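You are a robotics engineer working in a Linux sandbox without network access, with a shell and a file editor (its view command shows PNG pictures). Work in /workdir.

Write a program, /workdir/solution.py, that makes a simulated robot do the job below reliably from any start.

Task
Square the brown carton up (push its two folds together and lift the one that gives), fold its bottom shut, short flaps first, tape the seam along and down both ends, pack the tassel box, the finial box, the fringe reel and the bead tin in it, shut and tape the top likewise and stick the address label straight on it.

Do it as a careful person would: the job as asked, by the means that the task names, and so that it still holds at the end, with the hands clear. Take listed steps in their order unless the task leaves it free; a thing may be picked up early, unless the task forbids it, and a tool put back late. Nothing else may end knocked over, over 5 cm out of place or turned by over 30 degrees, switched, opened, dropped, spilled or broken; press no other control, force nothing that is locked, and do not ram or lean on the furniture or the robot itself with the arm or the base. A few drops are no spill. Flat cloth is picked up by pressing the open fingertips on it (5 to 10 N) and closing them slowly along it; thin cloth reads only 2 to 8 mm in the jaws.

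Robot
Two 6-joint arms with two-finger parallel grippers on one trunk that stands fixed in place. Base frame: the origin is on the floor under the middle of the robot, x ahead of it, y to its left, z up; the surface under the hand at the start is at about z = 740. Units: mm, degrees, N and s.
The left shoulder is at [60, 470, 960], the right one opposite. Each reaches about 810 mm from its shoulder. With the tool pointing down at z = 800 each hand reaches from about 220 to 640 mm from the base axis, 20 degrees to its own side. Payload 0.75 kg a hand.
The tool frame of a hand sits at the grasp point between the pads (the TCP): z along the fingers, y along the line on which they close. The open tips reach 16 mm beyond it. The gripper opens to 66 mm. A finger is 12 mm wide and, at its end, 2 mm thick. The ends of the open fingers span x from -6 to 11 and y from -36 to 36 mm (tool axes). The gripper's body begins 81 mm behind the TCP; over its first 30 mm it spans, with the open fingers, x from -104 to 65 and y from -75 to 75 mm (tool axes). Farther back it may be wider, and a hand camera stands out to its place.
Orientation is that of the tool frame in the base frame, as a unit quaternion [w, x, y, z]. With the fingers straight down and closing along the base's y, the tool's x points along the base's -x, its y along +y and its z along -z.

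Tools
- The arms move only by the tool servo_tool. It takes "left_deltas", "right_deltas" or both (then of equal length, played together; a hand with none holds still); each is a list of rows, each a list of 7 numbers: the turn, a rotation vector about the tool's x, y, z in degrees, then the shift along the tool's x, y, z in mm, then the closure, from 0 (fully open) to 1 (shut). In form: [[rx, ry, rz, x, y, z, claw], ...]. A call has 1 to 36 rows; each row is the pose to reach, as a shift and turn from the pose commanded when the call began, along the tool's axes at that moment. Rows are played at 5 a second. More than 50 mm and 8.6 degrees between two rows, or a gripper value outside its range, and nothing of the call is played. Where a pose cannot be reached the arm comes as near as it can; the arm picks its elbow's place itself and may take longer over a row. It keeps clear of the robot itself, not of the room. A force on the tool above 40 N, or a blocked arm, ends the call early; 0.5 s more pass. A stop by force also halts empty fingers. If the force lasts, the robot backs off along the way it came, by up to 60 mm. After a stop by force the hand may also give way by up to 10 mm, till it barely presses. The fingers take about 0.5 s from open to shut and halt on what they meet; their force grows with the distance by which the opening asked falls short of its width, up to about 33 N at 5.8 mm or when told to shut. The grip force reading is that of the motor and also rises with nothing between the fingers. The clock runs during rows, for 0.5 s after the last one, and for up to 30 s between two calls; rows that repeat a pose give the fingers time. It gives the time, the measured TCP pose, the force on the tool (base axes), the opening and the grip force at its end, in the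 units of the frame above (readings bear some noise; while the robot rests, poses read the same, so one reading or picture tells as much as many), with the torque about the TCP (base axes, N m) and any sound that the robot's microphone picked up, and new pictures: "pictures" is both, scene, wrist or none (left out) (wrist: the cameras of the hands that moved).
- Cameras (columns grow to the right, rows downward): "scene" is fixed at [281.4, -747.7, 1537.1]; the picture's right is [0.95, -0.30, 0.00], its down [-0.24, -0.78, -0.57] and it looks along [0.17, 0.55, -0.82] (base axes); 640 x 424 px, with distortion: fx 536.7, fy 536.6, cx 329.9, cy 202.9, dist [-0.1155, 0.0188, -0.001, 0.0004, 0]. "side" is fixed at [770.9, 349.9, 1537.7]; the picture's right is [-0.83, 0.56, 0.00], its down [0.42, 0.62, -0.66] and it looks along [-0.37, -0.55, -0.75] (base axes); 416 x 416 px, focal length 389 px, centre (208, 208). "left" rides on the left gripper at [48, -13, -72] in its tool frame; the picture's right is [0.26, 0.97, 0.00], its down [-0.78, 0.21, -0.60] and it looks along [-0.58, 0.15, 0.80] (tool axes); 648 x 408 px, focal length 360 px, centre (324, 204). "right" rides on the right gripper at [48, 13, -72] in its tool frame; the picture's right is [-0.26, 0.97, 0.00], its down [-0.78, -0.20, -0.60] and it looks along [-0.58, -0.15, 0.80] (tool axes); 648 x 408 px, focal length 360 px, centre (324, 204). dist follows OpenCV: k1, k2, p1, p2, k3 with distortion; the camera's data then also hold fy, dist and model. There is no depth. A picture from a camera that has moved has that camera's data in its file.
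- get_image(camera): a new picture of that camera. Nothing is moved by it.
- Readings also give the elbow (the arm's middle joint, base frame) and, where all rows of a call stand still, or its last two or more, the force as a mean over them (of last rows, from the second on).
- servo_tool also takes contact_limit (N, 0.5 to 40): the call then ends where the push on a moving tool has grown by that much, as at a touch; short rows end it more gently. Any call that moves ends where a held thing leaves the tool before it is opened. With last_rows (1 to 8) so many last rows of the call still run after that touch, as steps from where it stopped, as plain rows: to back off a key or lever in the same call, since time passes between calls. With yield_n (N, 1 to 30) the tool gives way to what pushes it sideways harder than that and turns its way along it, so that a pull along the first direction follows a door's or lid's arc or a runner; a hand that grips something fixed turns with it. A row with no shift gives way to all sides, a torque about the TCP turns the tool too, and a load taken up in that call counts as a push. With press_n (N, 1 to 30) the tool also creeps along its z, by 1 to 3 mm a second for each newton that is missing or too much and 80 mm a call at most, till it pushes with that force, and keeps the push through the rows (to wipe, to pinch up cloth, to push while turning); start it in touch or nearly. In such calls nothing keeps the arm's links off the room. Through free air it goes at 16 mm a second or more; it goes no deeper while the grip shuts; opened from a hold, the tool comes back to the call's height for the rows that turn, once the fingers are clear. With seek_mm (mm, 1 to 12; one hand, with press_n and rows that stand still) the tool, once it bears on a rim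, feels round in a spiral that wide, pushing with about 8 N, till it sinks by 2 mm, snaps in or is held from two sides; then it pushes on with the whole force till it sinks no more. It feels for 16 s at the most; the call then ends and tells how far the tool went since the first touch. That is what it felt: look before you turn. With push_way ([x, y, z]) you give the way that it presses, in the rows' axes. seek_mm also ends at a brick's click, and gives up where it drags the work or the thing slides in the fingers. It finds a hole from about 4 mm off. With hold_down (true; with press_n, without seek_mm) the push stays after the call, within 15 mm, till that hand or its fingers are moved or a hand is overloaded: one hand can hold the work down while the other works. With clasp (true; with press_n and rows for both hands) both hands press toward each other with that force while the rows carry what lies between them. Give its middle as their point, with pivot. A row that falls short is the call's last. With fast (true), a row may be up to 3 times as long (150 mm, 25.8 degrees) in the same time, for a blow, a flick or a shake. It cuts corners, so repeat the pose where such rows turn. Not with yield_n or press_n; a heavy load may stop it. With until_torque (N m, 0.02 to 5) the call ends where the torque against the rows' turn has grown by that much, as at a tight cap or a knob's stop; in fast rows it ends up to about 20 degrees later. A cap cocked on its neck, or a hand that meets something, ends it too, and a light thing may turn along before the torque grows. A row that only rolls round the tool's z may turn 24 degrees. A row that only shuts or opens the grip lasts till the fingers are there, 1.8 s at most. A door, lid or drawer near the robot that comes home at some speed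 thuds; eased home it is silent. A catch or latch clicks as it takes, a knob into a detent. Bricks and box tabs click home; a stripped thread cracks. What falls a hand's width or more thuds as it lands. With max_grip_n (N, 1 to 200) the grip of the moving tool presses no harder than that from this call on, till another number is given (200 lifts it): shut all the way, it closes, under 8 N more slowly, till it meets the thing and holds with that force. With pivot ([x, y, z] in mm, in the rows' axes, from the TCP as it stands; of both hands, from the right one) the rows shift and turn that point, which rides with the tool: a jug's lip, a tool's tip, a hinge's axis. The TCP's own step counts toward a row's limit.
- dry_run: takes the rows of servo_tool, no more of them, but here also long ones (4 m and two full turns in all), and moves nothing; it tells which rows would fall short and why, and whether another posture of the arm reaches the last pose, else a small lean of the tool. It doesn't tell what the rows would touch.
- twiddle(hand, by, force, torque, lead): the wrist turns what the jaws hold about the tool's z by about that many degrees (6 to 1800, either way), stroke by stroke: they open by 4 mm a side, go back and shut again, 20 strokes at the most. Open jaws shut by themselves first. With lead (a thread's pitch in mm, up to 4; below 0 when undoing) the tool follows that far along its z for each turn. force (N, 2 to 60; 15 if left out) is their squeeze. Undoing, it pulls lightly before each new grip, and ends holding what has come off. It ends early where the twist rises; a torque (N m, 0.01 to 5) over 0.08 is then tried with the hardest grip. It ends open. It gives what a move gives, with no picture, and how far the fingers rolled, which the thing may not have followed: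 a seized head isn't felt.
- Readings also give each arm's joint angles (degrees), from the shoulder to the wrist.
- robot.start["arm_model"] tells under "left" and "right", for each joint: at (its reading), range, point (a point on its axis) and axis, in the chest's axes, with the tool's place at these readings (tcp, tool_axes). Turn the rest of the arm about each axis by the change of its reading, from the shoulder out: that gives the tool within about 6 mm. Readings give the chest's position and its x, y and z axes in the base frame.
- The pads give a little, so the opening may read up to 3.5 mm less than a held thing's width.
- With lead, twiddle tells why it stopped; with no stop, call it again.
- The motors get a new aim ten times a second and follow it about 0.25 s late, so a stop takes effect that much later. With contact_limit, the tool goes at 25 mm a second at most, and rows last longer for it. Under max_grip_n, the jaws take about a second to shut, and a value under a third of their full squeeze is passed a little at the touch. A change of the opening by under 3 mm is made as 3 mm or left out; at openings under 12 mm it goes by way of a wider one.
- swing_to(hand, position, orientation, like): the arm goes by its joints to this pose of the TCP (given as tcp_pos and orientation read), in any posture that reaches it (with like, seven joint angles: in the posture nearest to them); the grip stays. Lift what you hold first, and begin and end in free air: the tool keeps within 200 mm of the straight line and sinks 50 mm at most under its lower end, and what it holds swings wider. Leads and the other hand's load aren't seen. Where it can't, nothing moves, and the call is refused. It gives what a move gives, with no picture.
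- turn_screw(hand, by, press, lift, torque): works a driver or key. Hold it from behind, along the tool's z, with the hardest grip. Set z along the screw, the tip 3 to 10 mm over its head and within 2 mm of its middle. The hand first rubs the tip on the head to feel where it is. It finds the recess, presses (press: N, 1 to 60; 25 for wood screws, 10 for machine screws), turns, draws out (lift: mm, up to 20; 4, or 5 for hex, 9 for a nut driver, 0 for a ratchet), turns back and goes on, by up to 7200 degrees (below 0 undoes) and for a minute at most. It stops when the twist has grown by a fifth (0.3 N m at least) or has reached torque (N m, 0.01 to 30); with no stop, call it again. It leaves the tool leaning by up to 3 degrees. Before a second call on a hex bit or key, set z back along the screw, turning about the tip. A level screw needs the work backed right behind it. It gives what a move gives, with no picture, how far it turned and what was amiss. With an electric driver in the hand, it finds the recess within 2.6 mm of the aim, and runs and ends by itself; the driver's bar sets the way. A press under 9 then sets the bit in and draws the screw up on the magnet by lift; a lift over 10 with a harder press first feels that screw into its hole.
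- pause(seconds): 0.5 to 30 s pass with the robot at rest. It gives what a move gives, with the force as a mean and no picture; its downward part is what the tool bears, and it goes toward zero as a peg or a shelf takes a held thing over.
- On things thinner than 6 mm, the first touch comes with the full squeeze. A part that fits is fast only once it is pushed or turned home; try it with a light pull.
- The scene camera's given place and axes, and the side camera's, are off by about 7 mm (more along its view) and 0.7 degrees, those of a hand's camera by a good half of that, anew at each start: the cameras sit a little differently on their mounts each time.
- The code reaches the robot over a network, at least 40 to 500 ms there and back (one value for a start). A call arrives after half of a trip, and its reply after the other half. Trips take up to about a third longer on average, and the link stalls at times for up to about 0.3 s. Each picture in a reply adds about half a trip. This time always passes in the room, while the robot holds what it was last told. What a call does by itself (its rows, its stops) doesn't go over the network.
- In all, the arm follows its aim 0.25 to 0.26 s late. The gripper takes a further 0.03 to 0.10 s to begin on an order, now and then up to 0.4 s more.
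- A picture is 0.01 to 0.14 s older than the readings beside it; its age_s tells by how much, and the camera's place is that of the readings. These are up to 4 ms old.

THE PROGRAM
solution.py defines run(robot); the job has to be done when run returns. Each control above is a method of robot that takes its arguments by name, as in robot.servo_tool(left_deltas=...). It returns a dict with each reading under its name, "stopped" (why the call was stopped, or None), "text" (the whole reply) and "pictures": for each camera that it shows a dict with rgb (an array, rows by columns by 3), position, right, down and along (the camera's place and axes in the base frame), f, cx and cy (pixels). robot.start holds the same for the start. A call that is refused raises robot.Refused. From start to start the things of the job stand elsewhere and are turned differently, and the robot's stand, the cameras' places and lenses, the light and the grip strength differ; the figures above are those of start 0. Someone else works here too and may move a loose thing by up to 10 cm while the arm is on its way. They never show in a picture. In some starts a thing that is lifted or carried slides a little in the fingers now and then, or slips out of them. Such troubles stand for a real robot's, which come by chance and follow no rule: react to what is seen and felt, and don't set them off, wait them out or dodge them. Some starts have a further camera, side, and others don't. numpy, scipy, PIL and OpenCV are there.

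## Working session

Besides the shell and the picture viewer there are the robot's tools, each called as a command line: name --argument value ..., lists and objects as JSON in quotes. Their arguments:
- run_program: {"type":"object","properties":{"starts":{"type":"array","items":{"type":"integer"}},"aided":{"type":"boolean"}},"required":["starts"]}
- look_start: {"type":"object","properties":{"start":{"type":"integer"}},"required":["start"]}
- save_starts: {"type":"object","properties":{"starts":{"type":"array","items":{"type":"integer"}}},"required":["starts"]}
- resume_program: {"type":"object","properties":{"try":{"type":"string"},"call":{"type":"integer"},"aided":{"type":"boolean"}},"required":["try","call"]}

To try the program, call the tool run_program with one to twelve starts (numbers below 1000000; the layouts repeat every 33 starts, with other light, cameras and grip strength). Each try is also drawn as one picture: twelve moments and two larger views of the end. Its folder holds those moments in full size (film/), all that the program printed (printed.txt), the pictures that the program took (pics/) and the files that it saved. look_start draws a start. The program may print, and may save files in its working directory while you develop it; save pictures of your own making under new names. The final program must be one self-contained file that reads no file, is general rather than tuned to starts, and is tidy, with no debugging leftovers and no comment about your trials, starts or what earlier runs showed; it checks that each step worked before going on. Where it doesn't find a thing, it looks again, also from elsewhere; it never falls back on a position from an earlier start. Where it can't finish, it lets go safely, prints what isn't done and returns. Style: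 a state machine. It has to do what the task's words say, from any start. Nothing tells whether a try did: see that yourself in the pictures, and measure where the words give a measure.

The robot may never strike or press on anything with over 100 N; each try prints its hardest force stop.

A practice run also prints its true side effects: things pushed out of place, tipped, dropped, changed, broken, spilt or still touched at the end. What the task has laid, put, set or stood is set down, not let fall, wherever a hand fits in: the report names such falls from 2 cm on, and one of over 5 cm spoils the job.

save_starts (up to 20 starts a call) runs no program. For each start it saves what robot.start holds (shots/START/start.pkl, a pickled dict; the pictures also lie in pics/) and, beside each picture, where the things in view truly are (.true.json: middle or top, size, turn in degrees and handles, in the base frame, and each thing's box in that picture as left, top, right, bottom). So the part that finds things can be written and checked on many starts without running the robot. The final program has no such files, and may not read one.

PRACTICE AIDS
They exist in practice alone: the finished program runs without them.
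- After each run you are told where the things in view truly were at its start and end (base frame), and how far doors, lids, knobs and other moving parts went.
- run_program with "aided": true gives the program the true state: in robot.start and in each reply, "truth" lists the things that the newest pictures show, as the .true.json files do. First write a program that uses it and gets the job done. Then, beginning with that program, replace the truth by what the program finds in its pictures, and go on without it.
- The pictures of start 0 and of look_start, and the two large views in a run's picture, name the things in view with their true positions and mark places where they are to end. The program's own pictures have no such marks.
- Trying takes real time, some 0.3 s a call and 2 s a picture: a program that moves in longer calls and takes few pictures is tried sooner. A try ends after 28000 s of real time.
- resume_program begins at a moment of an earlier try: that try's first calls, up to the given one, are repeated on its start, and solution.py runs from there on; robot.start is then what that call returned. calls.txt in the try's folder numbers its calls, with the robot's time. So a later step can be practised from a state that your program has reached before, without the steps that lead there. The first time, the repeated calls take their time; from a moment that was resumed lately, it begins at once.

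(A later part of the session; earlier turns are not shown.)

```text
truly, at the start (base frame, mm): brown carton middle [435.0, -115.0, 742.0], turned -90.0 degrees; tassel box middle [305.0, 103.0, 755.0], turned 165.0 degrees; brown carton inside top [390.0, -115.0, 828.0], turned -90.0 degrees; finial box middle [437.0, 223.0, 757.0], turned -154.0 degrees; fringe reel middle [431.0, 52.0, 759.0], turned 13.0 degrees; bead tin middle [343.0, 252.0, 757.0], turned -142.0 degrees; address label middle [540.0, 130.0, 815.0], turned -90.0 degrees; brown carton front bottom flap middle [341.0, -115.0, 742.0], turned to 0.0 degrees (shut 90.0, open 0.0); brown carton left bottom flap middle [345.0, -80.0, 749.0], turned to 0.0 degrees (shut 90.0, open 0.0); brown carton back bottom flap middle [341.0, -285.0, 752.0], turned to 0.0 degrees (shut 90.0, open 0.0); label feeder middle [566.0, 130.0, 777.0], turned -90.0 degrees; brown carton left wall middle [435.0, -80.0, 749.0], turned to 2.0 degrees (shut 90.0, open 0.0); brown carton back wall middle [435.0, -285.0, 752.0], turned to 178.0 degrees (shut 90.0, open 0.0); brown carton right bottom flap middle [345.0, -320.0, 745.0], turned to -0.0 degrees (shut 90.0, open 0.0); brown carton right wall middle [435.0, -320.0, 745.0], turned to 2.0 degrees (shut 90.0, open 0.0); brown carton left top flap middle [525.0, -80.0, 749.0], turned to 0.0 degrees (shut 90.0, open 0.0)
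truly, at the end (base frame, mm): brown carton middle [456.0, -96.0, 792.0], turned -45.0 degrees; tassel box middle [419.0, -133.0, 762.0], turned 133.0 degrees; finial box middle [367.0, -185.0, 763.0], turned 136.0 degrees; fringe reel middle [431.0, -122.0, 796.0], turned -2.0 degrees; bead tin middle [367.0, -179.0, 797.0], turned -112.0 degrees; address label middle [413.0, -120.0, 845.0], turned -135.0 degrees; red tape gun middle [461.0, -536.0, 769.0], turned 5.0 degrees; brown carton right top flap middle [450.0, -211.0, 839.0], turned to 90.0 degrees (shut 90.0, open 0.0); brown carton back top flap middle [360.0, -185.0, 843.0], turned to 90.3 degrees (shut 90.0, open 0.0); brown carton back wall middle [330.0, -216.0, 792.0], turned to 88.4 degrees (shut 90.0, open 0.0); brown carton right wall middle [479.0, -242.0, 792.0], turned to 91.6 degrees (shut 90.0, open 0.0); brown carton front top flap middle [425.0, -127.0, 843.0], turned to 90.3 degrees (shut 90.0, open 0.0); label feeder middle [566.0, 130.0, 777.0], turned -90.0 degrees; brown carton left top flap middle [336.0, -102.0, 838.0], turned to 91.8 degrees (shut 90.0, open 0.0); brown carton back bottom flap middle [360.0, -185.0, 742.0], turned to 90.0 degrees (shut 90.0, open 0.0)
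truly, parts that move: brown carton front bottom flap turns from 90 (shut) to 0 (open) degrees: 0 at the start, 0 to 90.3 on the way, 90 at the end; brown carton left bottom flap turns from 90 (shut) to 0 (open) degrees: 0 at the start, 0 to 167.3 on the way, 89.7 at the end; brown carton back bottom flap turns from 90 (shut) to 0 (open) degrees: 0 at the start, 0 to 90.3 on the way, 90 at the end; brown carton left wall turns from 90 (shut) to 0 (open) degrees: 2 at the start, 2 to 135 on the way, 91.6 at the end; brown carton back wall turns from 90 (shut) to 0 (open) degrees: 178 at the start, 45 to 178 on the way, 88.4 at the end; brown carton right bottom flap turns from 90 (shut) to 0 (open) degrees: -0 at the start, -0 to 159.1 on the way, 89.7 at the end; brown carton right wall turns from 90 (shut) to 0 (open) degrees: 2 at the start, 2 to 135 on the way, 91.6 at the end; brown carton left top flap turns from 90 (shut) to 0 (open) degrees: 0 at the start, 0 to 166.9 on the way, 91.8 at the end
The job is done.

start 283: the program ran to its end; ended at 909 s after 343 calls; force stops 0; side effects: none; picture: runs/106_start283/film.png
truly, at the start (base frame, mm): brown carton middle [414.0, -144.0, 742.0], turned -70.0 degrees; tassel box middle [308.0, 151.0, 755.0], turned 73.0 degrees; brown carton inside top [373.0, -159.0, 828.0], turned -70.0 degrees; finial box middle [297.0, 273.0, 757.0], turned 95.0 degrees; fringe reel middle [405.0, 111.0, 759.0], turned 97.0 degrees; bead tin middle [456.0, 207.0, 757.0], turned -106.0 degrees; address label middle [568.0, 132.0, 815.0], turned -107.0 degrees; brown carton left bottom flap middle [318.0, -141.0, 749.0], turned to 0.0 degrees (shut 90.0, open 0.0); brown carton front bottom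 flap middle [326.0, -176.0, 742.0], turned to 0.0 degrees (shut 90.0, open 0.0); brown carton left wall middle [402.0, -111.0, 749.0], turned to 2.0 degrees (shut 90.0, open 0.0); brown carton left top flap middle [487.0, -80.0, 749.0], turned to 0.0 degrees (shut 90.0, open 0.0); brown carton front top flap middle [503.0, -111.0, 742.0], turned to 0.0 degrees (shut 90.0, open 0.0); brown carton back bottom flap middle [384.0, -335.0, 752.0], turned to 0.0 degrees (shut 90.0, open 0.0); label feeder middle [593.0, 124.0, 777.0], turned -107.0 degrees; brown carton back wall middle [473.0, -303.0, 752.0], turned to 178.0 degrees (shut 90.0, open 0.0)
truly, at the end (base frame, mm): brown carton middle [445.0, -104.0, 792.0], turned -48.0 degrees; tassel box middle [407.0, -140.0, 762.0], turned 132.0 degrees; brown carton inside top [380.0, -162.0, 748.0], turned -48.0 degrees; finial box middle [350.0, -186.0, 764.0], turned 131.0 degrees; fringe reel middle [415.0, -131.0, 796.0], turned 122.0 degrees; bead tin middle [354.0, -184.0, 799.0], turned -124.0 degrees; address label middle [400.0, -128.0, 845.0], turned -138.0 degrees; red tape gun middle [438.0, -530.0, 769.0], turned 4.0 degrees; brown carton right top flap middle [432.0, -219.0, 838.0], turned to 91.1 degrees (shut 90.0, open 0.0); brown carton back top flap middle [346.0, -189.0, 843.0], turned to 90.3 degrees (shut 90.0, open 0.0); brown carton right wall middle [460.0, -252.0, 792.0], turned to 90.8 degrees (shut 90.0, open 0.0); brown carton back wall middle [313.0, -218.0, 792.0], turned to 89.2 degrees (shut 90.0, open 0.0); brown carton front top flap middle [412.0, -133.0, 843.0], turned to 90.3 degrees (shut 90.0, open 0.0); brown carton left top flap middle [326.0, -103.0, 837.0], turned to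 92.7 degrees (shut 90.0, open 0.0); brown carton back bottom flap middle [346.0, -189.0, 742.0], turned to 90.0 degrees (shut 90.0, open 0.0); label feeder middle [593.0, 124.0, 777.0], turned -107.0 degrees
truly, parts that move: brown carton left bottom flap turns from 90 (shut) to 0 (open) degrees: 0 at the start, 0 to 167.5 on the way, 89.7 at the end; brown carton front bottom flap turns from 90 (shut) to 0 (open) degrees: 0 at the start, 0 to 90.4 on the way, 90 at the end; brown carton left wall turns from 90 (shut) to 0 (open) degrees: 2 at the start, 2 to 135 on the way, 90.8 at the end; brown carton left top flap turns from 90 (shut) to 0 (open) degrees: 0 at the start, 0 to 167.9 on the way, 92.7 at the end; brown carton front top flap turns from 90 (shut) to 0 (open) degrees: 0 at the start, 0 to 90.4 on the way, 90.3 at the end; brown carton back bottom flap turns from 90 (shut) to 0 (open) degrees: 0 at the start, 0 to 90.4 on the way, 90 at the end; brown carton back wall turns from 90 (shut) to 0 (open) degrees: 178 at the start, 45 to 178 on the way, 89.2 at the end; brown carton back top flap turns from 90 (shut) to 0 (open) degrees: 0 at the start, -4.4 to 90.4 on the way, 90.3 at the end
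The job is done.

start 284: the program ran to its end; ended at 827 s after 346 calls; force stops 0; side effects: none; picture: runs/106_start284/film.png
truly, at the start (base frame, mm): brown carton middle [394.0, -109.0, 742.0], turned -94.0 degrees; tassel box middle [310.0, 131.0, 755.0], turned 99.0 degrees; brown carton inside top [349.0, -106.0, 828.0], turned -94.0 degrees; finial box middle [355.0, 305.0, 757.0], turned 37.0 degrees; fringe reel middle [401.0, 106.0, 759.0], turned -123.0 degrees; bead tin middle [222.0, 140.0, 757.0], turned 108.0 degrees; address label middle [522.0, 163.0, 815.0], turned -76.0 degrees; label feeder middle [548.0, 170.0, 777.0], turned -76.0 degrees; brown carton left bottom flap middle [306.0, -68.0, 749.0], turned to 0.0 degrees (shut 90.0, open 0.0); brown carton front bottom flap middle [300.0, -103.0, 742.0], turned to 0.0 degrees (shut 90.0, open 0.0); brown carton left wall middle [396.0, -73.0, 749.0], turned to 2.0 degrees (shut 90.0, open 0.0); brown carton left top flap middle [485.0, -79.0, 749.0], turned to 0.0 degrees (shut 90.0, open 0.0); brown carton back bottom flap middle [290.0, -272.0, 752.0], turned to 0.0 degrees (shut 90.0, open 0.0); brown carton front top flap middle [487.0, -114.0, 742.0], turned to 0.0 degrees (shut 90.0, open 0.0); brown carton back wall middle [383.0, -278.0, 752.0], turned to 178.0 degrees (shut 90.0, open 0.0); brown carton right bottom flap middle [291.0, -308.0, 745.0], turned to -0.0 degrees (shut 90.0, open 0.0)
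truly, at the end (base frame, mm): brown carton middle [442.0, -81.0, 792.0], turned -45.0 degrees; tassel box middle [409.0, -117.0, 762.0], turned 130.0 degrees; brown carton inside top [381.0, -143.0, 748.0], turned -45.0 degrees; finial box middle [352.0, -169.0, 763.0], turned -46.0 degrees; fringe reel middle [416.0, -105.0, 796.0], turned -119.0 degrees; bead tin middle [349.0, -166.0, 797.0], turned -131.0 degrees; address label middle [398.0, -107.0, 845.0], turned -136.0 degrees; red tape gun middle [409.0, -496.0, 769.0], turned 26.0 degrees; brown carton right top flap middle [435.0, -196.0, 839.0], turned to 90.0 degrees (shut 90.0, open 0.0); brown carton back top flap middle [347.0, -171.0, 843.0], turned to 90.3 degrees (shut 90.0, open 0.0); brown carton back wall middle [316.0, -201.0, 792.0], turned to 88.8 degrees (shut 90.0, open 0.0); brown carton right wall middle [465.0, -228.0, 792.0], turned to 91.2 degrees (shut 90.0, open 0.0); label feeder middle [548.0, 170.0, 777.0], turned -76.0 degrees; brown carton front top flap middle [411.0, -112.0, 843.0], turned to 90.3 degrees (shut 90.0, open 0.0); brown carton left top flap middle [323.0, -86.0, 838.0], turned to 91.4 degrees (shut 90.0, open 0.0); brown carton back bottom flap middle [347.0, -171.0, 742.0], turned to 90.0 degrees (shut 90.0, open 0.0)
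truly, parts that move: brown carton left bottom flap turns from 90 (shut) to 0 (open) degrees: 0 at the start, 0 to 167.5 on the way, 89.7 at the end; brown carton front bottom flap turns from 90 (shut) to 0 (open) degrees: 0 at the start, 0 to 90.3 on the way, 90 at the end; brown carton left wall turns from 90 (shut) to 0 (open) degrees: 2 at the start, 2 to 135 on the way, 91.2 at the end; brown carton left top flap turns from 90 (shut) to 0 (open) degrees: 0 at the start, 0 to 167.5 on the way, 91.4 at the end; brown carton back bottom flap turns from 90 (shut) to 0 (open) degrees: 0 at the start, 0 to 90.3 on the way, 90 at the end; brown carton front top flap turns from 90 (shut) to 0 (open) degrees: 0 at the start, 0 to 90.3 on the way, 90.3 at the end; brown carton back wall turns from 90 (shut) to 0 (open) degrees: 178 at the start, 45 to 178 on the way, 88.8 at the end; brown carton right bottom flap turns from 90 (shut) to 0 (open) degrees: -0 at the start, -0 to 159 on the way, 89.7 at the end
The job is done.

start 285: the program ran to its end; ended at 867 s after 351 calls; force stops 0; side effects: none; picture: runs/106_start285/film.png
truly, at the start (base frame, mm): brown carton middle [438.0, -93.0, 742.0], turned -85.0 degrees; tassel box middle [400.0, 104.0, 755.0], turned -61.0 degrees; brown carton inside top [394.0, -97.0, 828.0], turned -85.0 degrees; finial box middle [382.0, 303.0, 757.0], turned -83.0 degrees; fringe reel middle [528.0, 102.0, 759.0], turned -174.0 degrees; bead tin middle [487.0, 220.0, 757.0], turned 124.0 degrees; address label middle [598.0, 219.0, 815.0], turned -76.0 degrees; brown carton front bottom flap middle [345.0, -102.0, 742.0], turned to 0.0 degrees (shut 90.0, open 0.0); brown carton left bottom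 flap middle [345.0, -66.0, 749.0], turned to 0.0 degrees (shut 90.0, open 0.0); brown carton left wall middle [435.0, -58.0, 749.0], turned to 2.0 degrees (shut 90.0, open 0.0); brown carton back bottom flap middle [361.0, -271.0, 752.0], turned to 0.0 degrees (shut 90.0, open 0.0); brown carton back wall middle [454.0, -262.0, 752.0], turned to 178.0 degrees (shut 90.0, open 0.0); brown carton front top flap middle [532.0, -84.0, 742.0], turned to 0.0 degrees (shut 90.0, open 0.0); brown carton right bottom flap middle [368.0, -306.0, 745.0], turned to -0.0 degrees (shut 90.0, open 0.0); brown carton left top flap middle [524.0, -50.0, 749.0], turned to 0.0 degrees (shut 90.0, open 0.0); brown carton right wall middle [457.0, -297.0, 745.0], turned to 2.0 degrees (shut 90.0, open 0.0)
truly, at the end (base frame, mm): brown carton middle [459.0, -89.0, 792.0], turned -40.0 degrees; tassel box middle [437.0, -120.0, 762.0], turned -46.0 degrees; brown carton inside top [403.0, -155.0, 748.0], turned -40.0 degrees; finial box middle [378.0, -182.0, 763.0], turned -39.0 degrees; fringe reel middle [436.0, -120.0, 796.0], turned 162.0 degrees; bead tin middle [375.0, -181.0, 797.0], turned 112.0 degrees; address label middle [416.0, -117.0, 845.0], turned -131.0 degrees; brown carton back top flap middle [371.0, -185.0, 843.0], turned to 90.3 degrees (shut 90.0, open 0.0); brown carton right top flap middle [462.0, -204.0, 839.0], turned to 90.0 degrees (shut 90.0, open 0.0); brown carton back wall middle [343.0, -218.0, 792.0], turned to 88.2 degrees (shut 90.0, open 0.0); red tape gun middle [542.0, -459.0, 769.0], turned 13.0 degrees; brown carton right wall middle [494.0, -233.0, 792.0], turned to 91.8 degrees (shut 90.0, open 0.0); brown carton front top flap middle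 [431.0, -122.0, 843.0], turned to 90.3 degrees (shut 90.0, open 0.0); label feeder middle [624.0, 225.0, 777.0], turned -76.0 degrees; brown carton left top flap middle [340.0, -104.0, 838.0], turned to 91.9 degrees (shut 90.0, open 0.0); brown carton back bottom flap middle [371.0, -185.0, 742.0], turned to 90.0 degrees (shut 90.0, open 0.0)
truly, parts that move: brown carton front bottom flap turns from 90 (shut) to 0 (open) degrees: 0 at the start, 0 to 90.3 on the way, 90 at the end; brown carton left bottom flap turns from 90 (shut) to 0 (open) degrees: 0 at the start, 0 to 167.8 on the way, 89.7 at the end; brown carton left wall turns from 90 (shut) to 0 (open) degrees: 2 at the start, 2 to 135 on the way, 91.8 at the end; brown carton back bottom flap turns from 90 (shut) to 0 (open) degrees: 0 at the start, 0 to 90.3 on the way, 90 at the end; brown carton back wall turns from 90 (shut) to 0 (open) degrees: 178 at the start, 45 to 178 on the way, 88.2 at the end; brown carton front top flap turns from 90 (shut) to 0 (open) degrees: 0 at the start, 0 to 90.3 on the way, 90.3 at the end; brown carton right bottom flap turns from 90 (shut) to 0 (open) degrees: -0 at the start, -0 to 159.7 on the way, 89.7 at the end; brown carton left top flap turns from 90 (shut) to 0 (open) degrees: 0 at the start, 0 to 167.6 on the way, 91.9 at the end
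The job is done.

start 286: the program ran to its end; ended at 870 s after 379 calls; force stops 0; side effects: none; picture: runs/106_start286/film.png
truly, at the start (base frame, mm): brown carton middle [488.0, -203.0, 742.0], turned -90.0 degrees; tassel box middle [344.0, 185.0, 755.0], turned -87.0 degrees; brown carton inside top [444.0, -203.0, 828.0], turned -90.0 degrees; finial box middle [306.0, -26.0, 757.0], turned -134.0 degrees; fringe reel middle [427.0, 155.0, 759.0], turned 146.0 degrees; bead tin middle [440.0, -11.0, 757.0], turned -25.0 degrees; address label middle [552.0, 68.0, 815.0], turned -64.0 degrees; brown carton back wall middle [489.0, -373.0, 752.0], turned to 178.0 degrees (shut 90.0, open 0.0); brown carton back bottom flap middle [395.0, -373.0, 752.0], turned to 0.0 degrees (shut 90.0, open 0.0); brown carton right bottom flap middle [399.0, -408.0, 745.0], turned to -0.0 degrees (shut 90.0, open 0.0); brown carton front bottom flap middle [395.0, -203.0, 742.0], turned to 0.0 degrees (shut 90.0, open 0.0); brown carton back top flap middle [583.0, -373.0, 752.0], turned to 0.0 degrees (shut 90.0, open 0.0); brown carton left wall middle [488.0, -168.0, 749.0], turned to 2.0 degrees (shut 90.0, open 0.0); brown carton left bottom flap middle [398.0, -168.0, 749.0], turned to 0.0 degrees (shut 90.0, open 0.0); brown carton front top flap middle [582.0, -203.0, 742.0], turned to 0.0 degrees (shut 90.0, open 0.0); brown carton left top flap middle [578.0, -168.0, 749.0], turned to 0.0 degrees (shut 90.0, open 0.0)
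truly, at the end (base frame, mm): brown carton middle [455.0, -142.0, 792.0], turned -49.0 degrees; tassel box middle [424.0, -172.0, 762.0], turned -48.0 degrees; brown carton inside top [390.0, -199.0, 748.0], turned -49.0 degrees; finial box middle [362.0, -225.0, 763.0], turned -49.0 degrees; fringe reel middle [429.0, -168.0, 796.0], turned 127.0 degrees; address label middle [413.0, -163.0, 845.0], turned -139.0 degrees; red tape gun middle [442.0, -561.0, 769.0], turned -8.0 degrees; brown carton right top flap middle [441.0, -256.0, 839.0], turned to 90.0 degrees (shut 90.0, open 0.0); brown carton back top flap middle [355.0, -225.0, 843.0], turned to 90.2 degrees (shut 90.0, open 0.0); brown carton right wall middle [469.0, -289.0, 792.0], turned to 91.2 degrees (shut 90.0, open 0.0); brown carton back wall middle [322.0, -254.0, 792.0], turned to 88.8 degrees (shut 90.0, open 0.0); brown carton front top flap middle [423.0, -170.0, 843.0], turned to 90.3 degrees (shut 90.0, open 0.0); brown carton left top flap middle [336.0, -139.0, 839.0], turned to 90.8 degrees (shut 90.0, open 0.0); brown carton back bottom flap middle [355.0, -225.0, 742.0], turned to 90.0 degrees (shut 90.0, open 0.0)
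truly, parts that move: brown carton back wall turns from 90 (shut) to 0 (open) degrees: 178 at the start, 45 to 178 on the way, 88.8 at the end; brown carton back bottom flap turns from 90 (shut) to 0 (open) degrees: 0 at the start, 0 to 90.3 on the way, 90 at the end; brown carton right bottom flap turns from 90 (shut) to 0 (open) degrees: -0 at the start, -0 to 159.2 on the way, 89.7 at the end; brown carton front bottom flap turns from 90 (shut) to 0 (open) degrees: 0 at the start, 0 to 90.3 on the way, 90 at the end; brown carton back top flap turns from 90 (shut) to 0 (open) degrees: 0 at the start, -3.4 to 90.3 on the way, 90.2 at the end; brown carton left wall turns from 90 (shut) to 0 (open) degrees: 2 at the start, 2 to 135 on the way, 91.2 at the end; brown carton left bottom flap turns from 90 (shut) to 0 (open) degrees: 0 at the start, 0 to 167.3 on the way, 89.7 at the end; brown carton front top flap turns from 90 (shut) to 0 (open) degrees: 0 at the start, 0 to 90.3 on the way, 90.3 at the end
The job is done.

start 287: the program ran to its end; ended at 940 s after 428 calls; force stops 0; side effects: none; picture: runs/106_start287/film.png
truly, at the start (base frame, mm): brown carton middle [496.0, -247.0, 742.0], turned -117.0 degrees; tassel box middle [335.0, -30.0, 755.0], turned -139.0 degrees; brown carton inside top [457.0, -227.0, 828.0], turned -117.0 degrees; finial box middle [332.0, 206.0, 757.0], turned 67.0 degrees; fringe reel middle [471.0, -45.0, 759.0], turned -34.0 degrees; bead tin middle [544.0, 176.0, 757.0], turned 83.0 degrees; address label middle [597.0, 9.0, 815.0], turned -109.0 degrees; brown carton left bottom flap middle [432.0, -175.0, 749.0], turned to 0.0 degrees (shut 90.0, open 0.0); brown carton front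 bottom flap middle [413.0, -204.0, 742.0], turned to 0.0 degrees (shut 90.0, open 0.0); brown carton back bottom flap middle [336.0, -356.0, 752.0], turned to 0.0 degrees (shut 90.0, open 0.0); brown carton left wall middle [512.0, -215.0, 749.0], turned to 2.0 degrees (shut 90.0, open 0.0); brown carton right bottom flap middle [324.0, -389.0, 745.0], turned to -0.0 degrees (shut 90.0, open 0.0); brown carton back wall middle [420.0, -398.0, 752.0], turned to 178.0 degrees (shut 90.0, open 0.0); brown carton right wall middle [404.0, -430.0, 745.0], turned to 2.0 degrees (shut 90.0, open 0.0); label feeder middle [622.0, 0.0, 777.0], turned -109.0 degrees; brown carton left top flap middle [593.0, -256.0, 749.0], turned to 0.0 degrees (shut 90.0, open 0.0)
truly, at the end (base frame, mm): brown carton middle [442.0, -95.0, 792.0], turned -47.0 degrees; tassel box middle [412.0, -124.0, 762.0], turned -49.0 degrees; brown carton inside top [379.0, -155.0, 748.0], turned -47.0 degrees; finial box middle [350.0, -180.0, 763.0], turned -49.0 degrees; fringe reel middle [413.0, -120.0, 796.0], turned -5.0 degrees; bead tin middle [350.0, -178.0, 797.0], turned 65.0 degrees; address label middle [401.0, -117.0, 845.0], turned -137.0 degrees; brown carton right top flap middle [432.0, -210.0, 839.0], turned to 90.0 degrees (shut 90.0, open 0.0); brown carton back top flap middle [344.0, -182.0, 843.0], turned to 90.3 degrees (shut 90.0, open 0.0); brown carton right wall middle [461.0, -242.0, 792.0], turned to 91.3 degrees (shut 90.0, open 0.0); brown carton back wall middle [313.0, -211.0, 792.0], turned to 88.7 degrees (shut 90.0, open 0.0); brown carton front top flap middle [410.0, -125.0, 843.0], turned to 90.3 degrees (shut 90.0, open 0.0); red tape gun middle [503.0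, -674.0, 769.0], turned 12.0 degrees; brown carton left top flap middle [323.0, -97.0, 838.0], turned to 91.2 degrees (shut 90.0, open 0.0); brown carton back bottom flap middle [344.0, -182.0, 742.0], turned to 90.0 degrees (shut 90.0, open 0.0)
truly, parts that move: brown carton left bottom flap turns from 90 (shut) to 0 (open) degrees: 0 at the start, 0 to 167.5 on the way, 89.7 at the end; brown carton front bottom flap turns from 90 (shut) to 0 (open) degrees: 0 at the start, 0 to 90.3 on the way, 90 at the end; brown carton back bottom flap turns from 90 (shut) to 0 (open) degrees: 0 at the start, 0 to 90.3 on the way, 90 at the end; brown carton left wall turns from 90 (shut) to 0 (open) degrees: 2 at the start, 2 to 135 on the way, 91.3 at the end; brown carton right bottom flap turns from 90 (shut) to 0 (open) degrees: -0 at the start, -0 to 159.1 on the way, 89.7 at the end; brown carton back wall turns from 90 (shut) to 0 (open) degrees: 178 at the start, 45 to 178 on the way, 88.7 at the end; brown carton right wall turns from 90 (shut) to 0 (open) degrees: 2 at the start, 2 to 135 on the way, 91.3 at the end; brown carton left top flap turns from 90 (shut) to 0 (open) degrees: 0 at the start, 0 to 167.6 on the way, 91.2 at the end
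tape: the right hand has lost what it held
The job is done.

start 288: the program ran to its end; ended at 1019 s after 408 calls; force stops 0; side effects: none; picture: runs/106_start288/film.png
truly, at the start (base frame, mm): brown carton middle [428.0, -124.0, 742.0], turned -53.0 degrees; tassel box middle [323.0, 69.0, 755.0], turned -7.0 degrees; brown carton inside top [392.0, -151.0, 828.0], turned -53.0 degrees; finial box middle [342.0, 225.0, 757.0], turned -44.0 degrees; fringe reel middle [454.0, 134.0, 759.0], turned 110.0 degrees; bead tin middle [508.0, 231.0, 757.0], turned 77.0 degrees; address label middle [566.0, 109.0, 815.0], turned -112.0 degrees; brown carton left bottom flap middle [334.0, -150.0, 749.0], turned to 0.0 degrees (shut 90.0, open 0.0); brown carton front bottom flap middle [352.0, -180.0, 742.0], turned to 0.0 degrees (shut 90.0, open 0.0); brown carton left wall middle [407.0, -96.0, 749.0], turned to 2.0 degrees (shut 90.0, open 0.0); pale spindle middle [460.0, 854.0, 791.0], turned -90.0 degrees; brown carton left top flap middle [479.0, -42.0, 749.0], turned to 0.0 degrees (shut 90.0, open 0.0); brown carton front top flap middle [503.0, -68.0, 742.0], turned to 0.0 degrees (shut 90.0, open 0.0); bulb block middle [355.0, 880.0, 751.0], turned -90.0 degrees; pale spindle middle [460.0, 902.0, 791.0], turned -90.0 degrees; brown carton back bottom flap middle [454.0, -317.0, 752.0], turned to 0.0 degrees (shut 90.0, open 0.0)
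truly, at the end (base frame, mm): brown carton middle [451.0, -94.0, 792.0], turned -44.0 degrees; tassel box middle [419.0, -129.0, 762.0], turned -47.0 degrees; brown carton inside top [390.0, -157.0, 748.0], turned -44.0 degrees; fringe reel middle [426.0, -120.0, 796.0], turned 89.0 degrees; bead tin middle [361.0, -181.0, 797.0], turned 62.0 degrees; address label middle [408.0, -119.0, 845.0], turned -135.0 degrees; brown carton right top flap middle [446.0, -209.0, 839.0], turned to 90.0 degrees (shut 90.0, open 0.0); brown carton back top flap middle [356.0, -184.0, 843.0], turned to 90.3 degrees (shut 90.0, open 0.0); red tape gun middle [506.0, -502.0, 769.0], turned 10.0 degrees; brown carton back wall middle [326.0, -215.0, 792.0], turned to 88.4 degrees (shut 90.0, open 0.0); brown carton right wall middle [476.0, -240.0, 792.0], turned to 91.6 degrees (shut 90.0, open 0.0); brown carton front top flap middle [421.0, -125.0, 843.0], turned to 90.3 degrees (shut 90.0, open 0.0); brown carton left top flap middle [331.0, -101.0, 838.0], turned to 92.1 degrees (shut 90.0, open 0.0); brown carton back bottom flap middle [356.0, -184.0, 742.0], turned to 90.0 degrees (shut 90.0, open 0.0)
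truly, parts that move: brown carton left bottom flap turns from 90 (shut) to 0 (open) degrees: 0 at the start, 0 to 167.7 on the way, 89.7 at the end; brown carton front bottom flap turns from 90 (shut) to 0 (open) degrees: 0 at the start, 0 to 90.3 on the way, 90 at the end; brown carton left wall turns from 90 (shut) to 0 (open) degrees: 2 at the start, 2 to 135 on the way, 91.6 at the end; brown carton left top flap turns from 90 (shut) to 0 (open) degrees: 0 at the start, 0 to 168.1 on the way, 92.1 at the end; brown carton front top flap turns from 90 (shut) to 0 (open) degrees: 0 at the start, 0 to 90.3 on the way, 90.3 at the end; brown carton back bottom flap turns from 90 (shut) to 0 (open) degrees: 0 at the start, 0 to 90.3 on the way, 90 at the end; brown carton back top flap turns from 90 (shut) to 0 (open) degrees: 0 at the start, -3.8 to 90.3 on the way, 90.3 at the end; brown carton back wall turns from 90 (shut) to 0 (open) degrees: 178 at the start, 45 to 178 on the way, 88.4 at the end
The job is done.

start 289: the program ran to its end; ended at 928 s after 371 calls; force stops 0; side effects: none; picture: runs/106_start289/film.png
truly, at the start (base frame, mm): brown carton middle [499.0, -219.0, 742.0], turned -82.0 degrees; tassel box middle [427.0, -44.0, 755.0], turned 4.0 degrees; brown carton inside top [455.0, -225.0, 828.0], turned -82.0 degrees; finial box middle [363.0, 68.0, 757.0], turned -5.0 degrees; fringe reel middle [467.0, 58.0, 759.0], turned -42.0 degrees; bead tin middle [448.0, 163.0, 757.0], turned 58.0 degrees; address label middle [568.0, 107.0, 815.0], turned -94.0 degrees; brown carton left bottom flap middle [405.0, -196.0, 749.0], turned to 0.0 degrees (shut 90.0, open 0.0); brown carton front bottom flap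 middle [406.0, -231.0, 742.0], turned to 0.0 degrees (shut 90.0, open 0.0); brown carton left wall middle [495.0, -184.0, 749.0], turned to 2.0 degrees (shut 90.0, open 0.0); brown carton back bottom flap middle [429.0, -400.0, 752.0], turned to 0.0 degrees (shut 90.0, open 0.0); brown carton back wall middle [522.0, -387.0, 752.0], turned to 178.0 degrees (shut 90.0, open 0.0); brown carton left top flap middle [584.0, -172.0, 749.0], turned to 0.0 degrees (shut 90.0, open 0.0); brown carton front top flap middle [592.0, -206.0, 742.0], turned to 0.0 degrees (shut 90.0, open 0.0); brown carton back top flap middle [615.0, -375.0, 752.0], turned to 0.0 degrees (shut 90.0, open 0.0); label feeder middle [594.0, 105.0, 777.0], turned -94.0 degrees
truly, at the end (base frame, mm): brown carton middle [445.0, -95.0, 792.0], turned -44.0 degrees; tassel box middle [419.0, -121.0, 762.0], turned 124.0 degrees; brown carton inside top [384.0, -157.0, 748.0], turned -44.0 degrees; finial box middle [358.0, -182.0, 763.0], turned -48.0 degrees; fringe reel middle [417.0, -120.0, 796.0], turned -74.0 degrees; bead tin middle [352.0, -180.0, 797.0], turned 60.0 degrees; address label middle [400.0, -121.0, 845.0], turned -135.0 degrees; brown carton right top flap middle [439.0, -210.0, 839.0], turned to 90.0 degrees (shut 90.0, open 0.0); brown carton back top flap middle [350.0, -185.0, 843.0], turned to 90.3 degrees (shut 90.0, open 0.0); brown carton back wall middle [320.0, -216.0, 792.0], turned to 88.4 degrees (shut 90.0, open 0.0); brown carton right wall middle [469.0, -241.0, 792.0], turned to 91.6 degrees (shut 90.0, open 0.0); brown carton front top flap middle [414.0, -126.0, 843.0], turned to 90.3 degrees (shut 90.0, open 0.0); brown carton left top flap middle [325.0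, -101.0, 838.0], turned to 91.9 degrees (shut 90.0, open 0.0); brown carton back bottom flap middle [350.0, -185.0, 742.0], turned to 90.0 degrees (shut 90.0, open 0.0)
truly, parts that move: brown carton left bottom flap turns from 90 (shut) to 0 (open) degrees: 0 at the start, 0 to 167.6 on the way, 89.7 at the end; brown carton front bottom flap turns from 90 (shut) to 0 (open) degrees: 0 at the start, 0 to 90.3 on the way, 90 at the end; brown carton left wall turns from 90 (shut) to 0 (open) degrees: 2 at the start, 2 to 135 on the way, 91.6 at the end; brown carton back bottom flap turns from 90 (shut) to 0 (open) degrees: 0 at the start, 0 to 90.3 on the way, 90 at the end; brown carton back wall turns from 90 (shut) to 0 (open) degrees: 178 at the start, 45 to 178 on the way, 88.4 at the end; brown carton left top flap turns from 90 (shut) to 0 (open) degrees: 0 at the start, 0 to 167.4 on the way, 91.9 at the end; brown carton front top flap turns from 90 (shut) to 0 (open) degrees: 0 at the start, 0 to 90.3 on the way, 90.3 at the end; brown carton back top flap turns from 90 (shut) to 0 (open) degrees: 0 at the start, -4.3 to 90.3 on the way, 90.3 at the end
The job is done.

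start 290: the program ran to its end; ended at 780 s after 340 calls; force stops 0; side effects: none; picture: runs/106_start290/film.png
truly, at the start (base frame, mm): brown carton middle [427.0, -145.0, 742.0], turned -72.0 degrees; tassel box middle [332.0, 132.0, 755.0], turned 83.0 degrees; brown carton inside top [385.0, -159.0, 828.0], turned -72.0 degrees; finial box middle [415.0, 180.0, 757.0], turned -78.0 degrees; fringe reel middle [423.0, 72.0, 759.0], turned -78.0 degrees; bead tin middle [374.0, 295.0, 757.0], turned -62.0 degrees; address label middle [576.0, 162.0, 815.0], turned -78.0 degrees; brown carton front bottom flap middle [338.0, -174.0, 742.0], turned to 0.0 degrees (shut 90.0, open 0.0); brown carton left bottom flap middle [331.0, -139.0, 749.0], turned to 0.0 degrees (shut 90.0, open 0.0); brown carton left wall middle [416.0, -112.0, 749.0], turned to 2.0 degrees (shut 90.0, open 0.0); brown carton back bottom flap middle [390.0, -336.0, 752.0], turned to 0.0 degrees (shut 90.0, open 0.0); brown carton back wall middle [479.0, -307.0, 752.0], turned to 178.0 degrees (shut 90.0, open 0.0); brown carton left top flap middle [502.0, -84.0, 749.0], turned to 0.0 degrees (shut 90.0, open 0.0); brown carton front top flap middle [516.0, -117.0, 742.0], turned to 0.0 degrees (shut 90.0, open 0.0); label feeder middle [601.0, 167.0, 777.0], turned -78.0 degrees; brown carton back top flap middle [568.0, -278.0, 752.0], turned to 0.0 degrees (shut 90.0, open 0.0)
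truly, at the end (base frame, mm): brown carton middle [447.0, -94.0, 792.0], turned -47.0 degrees; tassel box middle [419.0, -121.0, 762.0], turned 127.0 degrees; brown carton inside top [383.0, -152.0, 748.0], turned -47.0 degrees; finial box middle [352.0, -179.0, 763.0], turned -48.0 degrees; fringe reel middle [415.0, -121.0, 796.0], turned -87.0 degrees; bead tin middle [350.0, -180.0, 797.0], turned -111.0 degrees; address label middle [403.0, -118.0, 845.0], turned -138.0 degrees; brown carton right top flap middle [436.0, -208.0, 839.0], turned to 90.0 degrees (shut 90.0, open 0.0); brown carton back top flap middle [348.0, -179.0, 843.0], turned to 90.3 degrees (shut 90.0, open 0.0); brown carton right wall middle [464.0, -241.0, 792.0], turned to 91.3 degrees (shut 90.0, open 0.0); brown carton back wall middle [316.0, -208.0, 792.0], turned to 88.7 degrees (shut 90.0, open 0.0); brown carton front top flap middle [415.0, -123.0, 843.0], turned to 90.3 degrees (shut 90.0, open 0.0); red tape gun middle [578.0, -533.0, 769.0], turned 14.0 degrees; label feeder middle [601.0, 167.0, 777.0], turned -78.0 degrees; brown carton left top flap middle [328.0, -94.0, 838.0], turned to 91.2 degrees (shut 90.0, open 0.0); brown carton back bottom flap middle [348.0, -179.0, 742.0], turned to 90.0 degrees (shut 90.0, open 0.0)
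truly, parts that move: brown carton front bottom flap turns from 90 (shut) to 0 (open) degrees: 0 at the start, 0 to 90.3 on the way, 90 at the end; brown carton left bottom flap turns from 90 (shut) to 0 (open) degrees: 0 at the start, 0 to 167.7 on the way, 89.7 at the end; brown carton left wall turns from 90 (shut) to 0 (open) degrees: 2 at the start, 2 to 135 on the way, 91.3 at the end; brown carton back bottom flap turns from 90 (shut) to 0 (open) degrees: 0 at the start, 0 to 90.3 on the way, 90 at the end; brown carton back wall turns from 90 (shut) to 0 (open) degrees: 178 at the start, 45 to 178 on the way, 88.7 at the end; brown carton left top flap turns from 90 (shut) to 0 (open) degrees: 0 at the start, 0 to 167.7 on the way, 91.2 at the end; brown carton front top flap turns from 90 (shut) to 0 (open) degrees: 0 at the start, 0 to 90.3 on the way, 90.3 at the end; brown carton back top flap turns from 90 (shut) to 0 (open) degrees: 0 at the start, -4.2 to 90.3 on the way, 90.3 at the end
The job is done.
```

```bash
cd /workdir && cmp solution.py runs/solution_106.py && echo same; for i in 0 1 2; do python3 dev/fin.py f106_$i $(ls runs | grep '^106_start' | sed -n "$((4*i+1)),$((4*i+4))p"); done; for d in runs/106_start*; do echo $d $(cat $d/printed.txt | tr '\n' ';'); done; grep -n "def peel_label" -A60 src/85_job.py
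```

```text
same
106_start279 [208, 378]
106_start280 [210, 377]
106_start281 [176, 343]
106_start282 [197, 365]
106_start283 [196, 360]
106_start284 [194, 365]
106_start285 [199, 370]
106_start286 [219, 385]
106_start287 [199, 444]
106_start288 [261, 426]
106_start289 [219, 386]
106_start290 [194, 357]
runs/106_start279 The job is done.;
runs/106_start280 The job is done.;
runs/106_start281 The job is done.;
runs/106_start282 The job is done.;
runs/106_start283 The job is done.;
runs/106_start284 The job is done.;
runs/106_start285 The job is done.;
runs/106_start286 The job is done.;
runs/106_start287 tape: the right hand has lost what it held;The job is done.;
runs/106_start288 The job is done.;
runs/106_start289 The job is done.;
runs/106_start290 The job is done.;
401:    def peel_label(self):
402-        robot, scene, self.hold = self.robot, self.scene, None
403-        spot = seam_of(self.stance()) @ LABEL_SPOT
404-        label = scene.approach("label", lambda place: hover_over_label(robot, place)).shifted(LABEL[2] * UP)
405-        self.label_grip, before, ease = label_grip(robot, label, spot)
406-        aside = self.plan.closing - (0, 50, 0)
407-        crowded = ease < 9 and self.carton().values[1] > aside[1] + 20
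408-        if crowded and self.plan.clearance(zones_at(aside, *CLOSING_ZONES)) > 5:
409-            self.bring_to(aside)
410-            return self.peel_label
411-        self.attempt("peel the label off")
412-        take_label(robot, label, self.label_grip, before)
413-        return self.lay_label
414-
415-    def lay_label(self):
416-        self.attempt("stick the label on")
417-        spot = seam_of(self.stance()) @ LABEL_SPOT
418-        shot, held = show_label(self.robot, spot, self.label_grip)
419-        if not held and self.label_left_behind([shot]):
420-            self.robot.left.empty()
421-            return self.peel_label
422-        self.doubts = [self.standing(shut=True)]
423-        stick_label(self.robot, spot, self.label_grip)
424-        return self.check_label
425-
426-    def check_label(self):
427-        robot, spot = self.robot, seam_of(self.stance()) @ LABEL_SPOT
428-        self.attempt("find the label")
429-        looks, expected = [sheet_look(spot.p[2])], (*spot.p[:2], spot.yaw)
430-        label = locate(self.shots, looks, (), expected)
431-        label = label or locate(look_from(robot, left=overview(robot, robot.left, spot.p)), looks, (), expected)
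432-        if label and np.linalg.norm(label.values[:2] - spot.p[:2]) < 60:
433-            askew = abs(wrap(label.values[2] - spot.yaw, 90))
434-            print("The job is done." if askew < 5 else f"Not done: the label is {askew:.0f} degrees askew.")
435-            return self.withdraw
436-        if self.label_left_behind(look_from(robot, left=overview(robot, robot.left, self.scene["label"].values))):
437-            return self.peel_label
438-        raise GiveUp("the label is neither on the carton nor on its feeder")
439-
440-
441-def run(robot):
442-    Job(robot).run()
```

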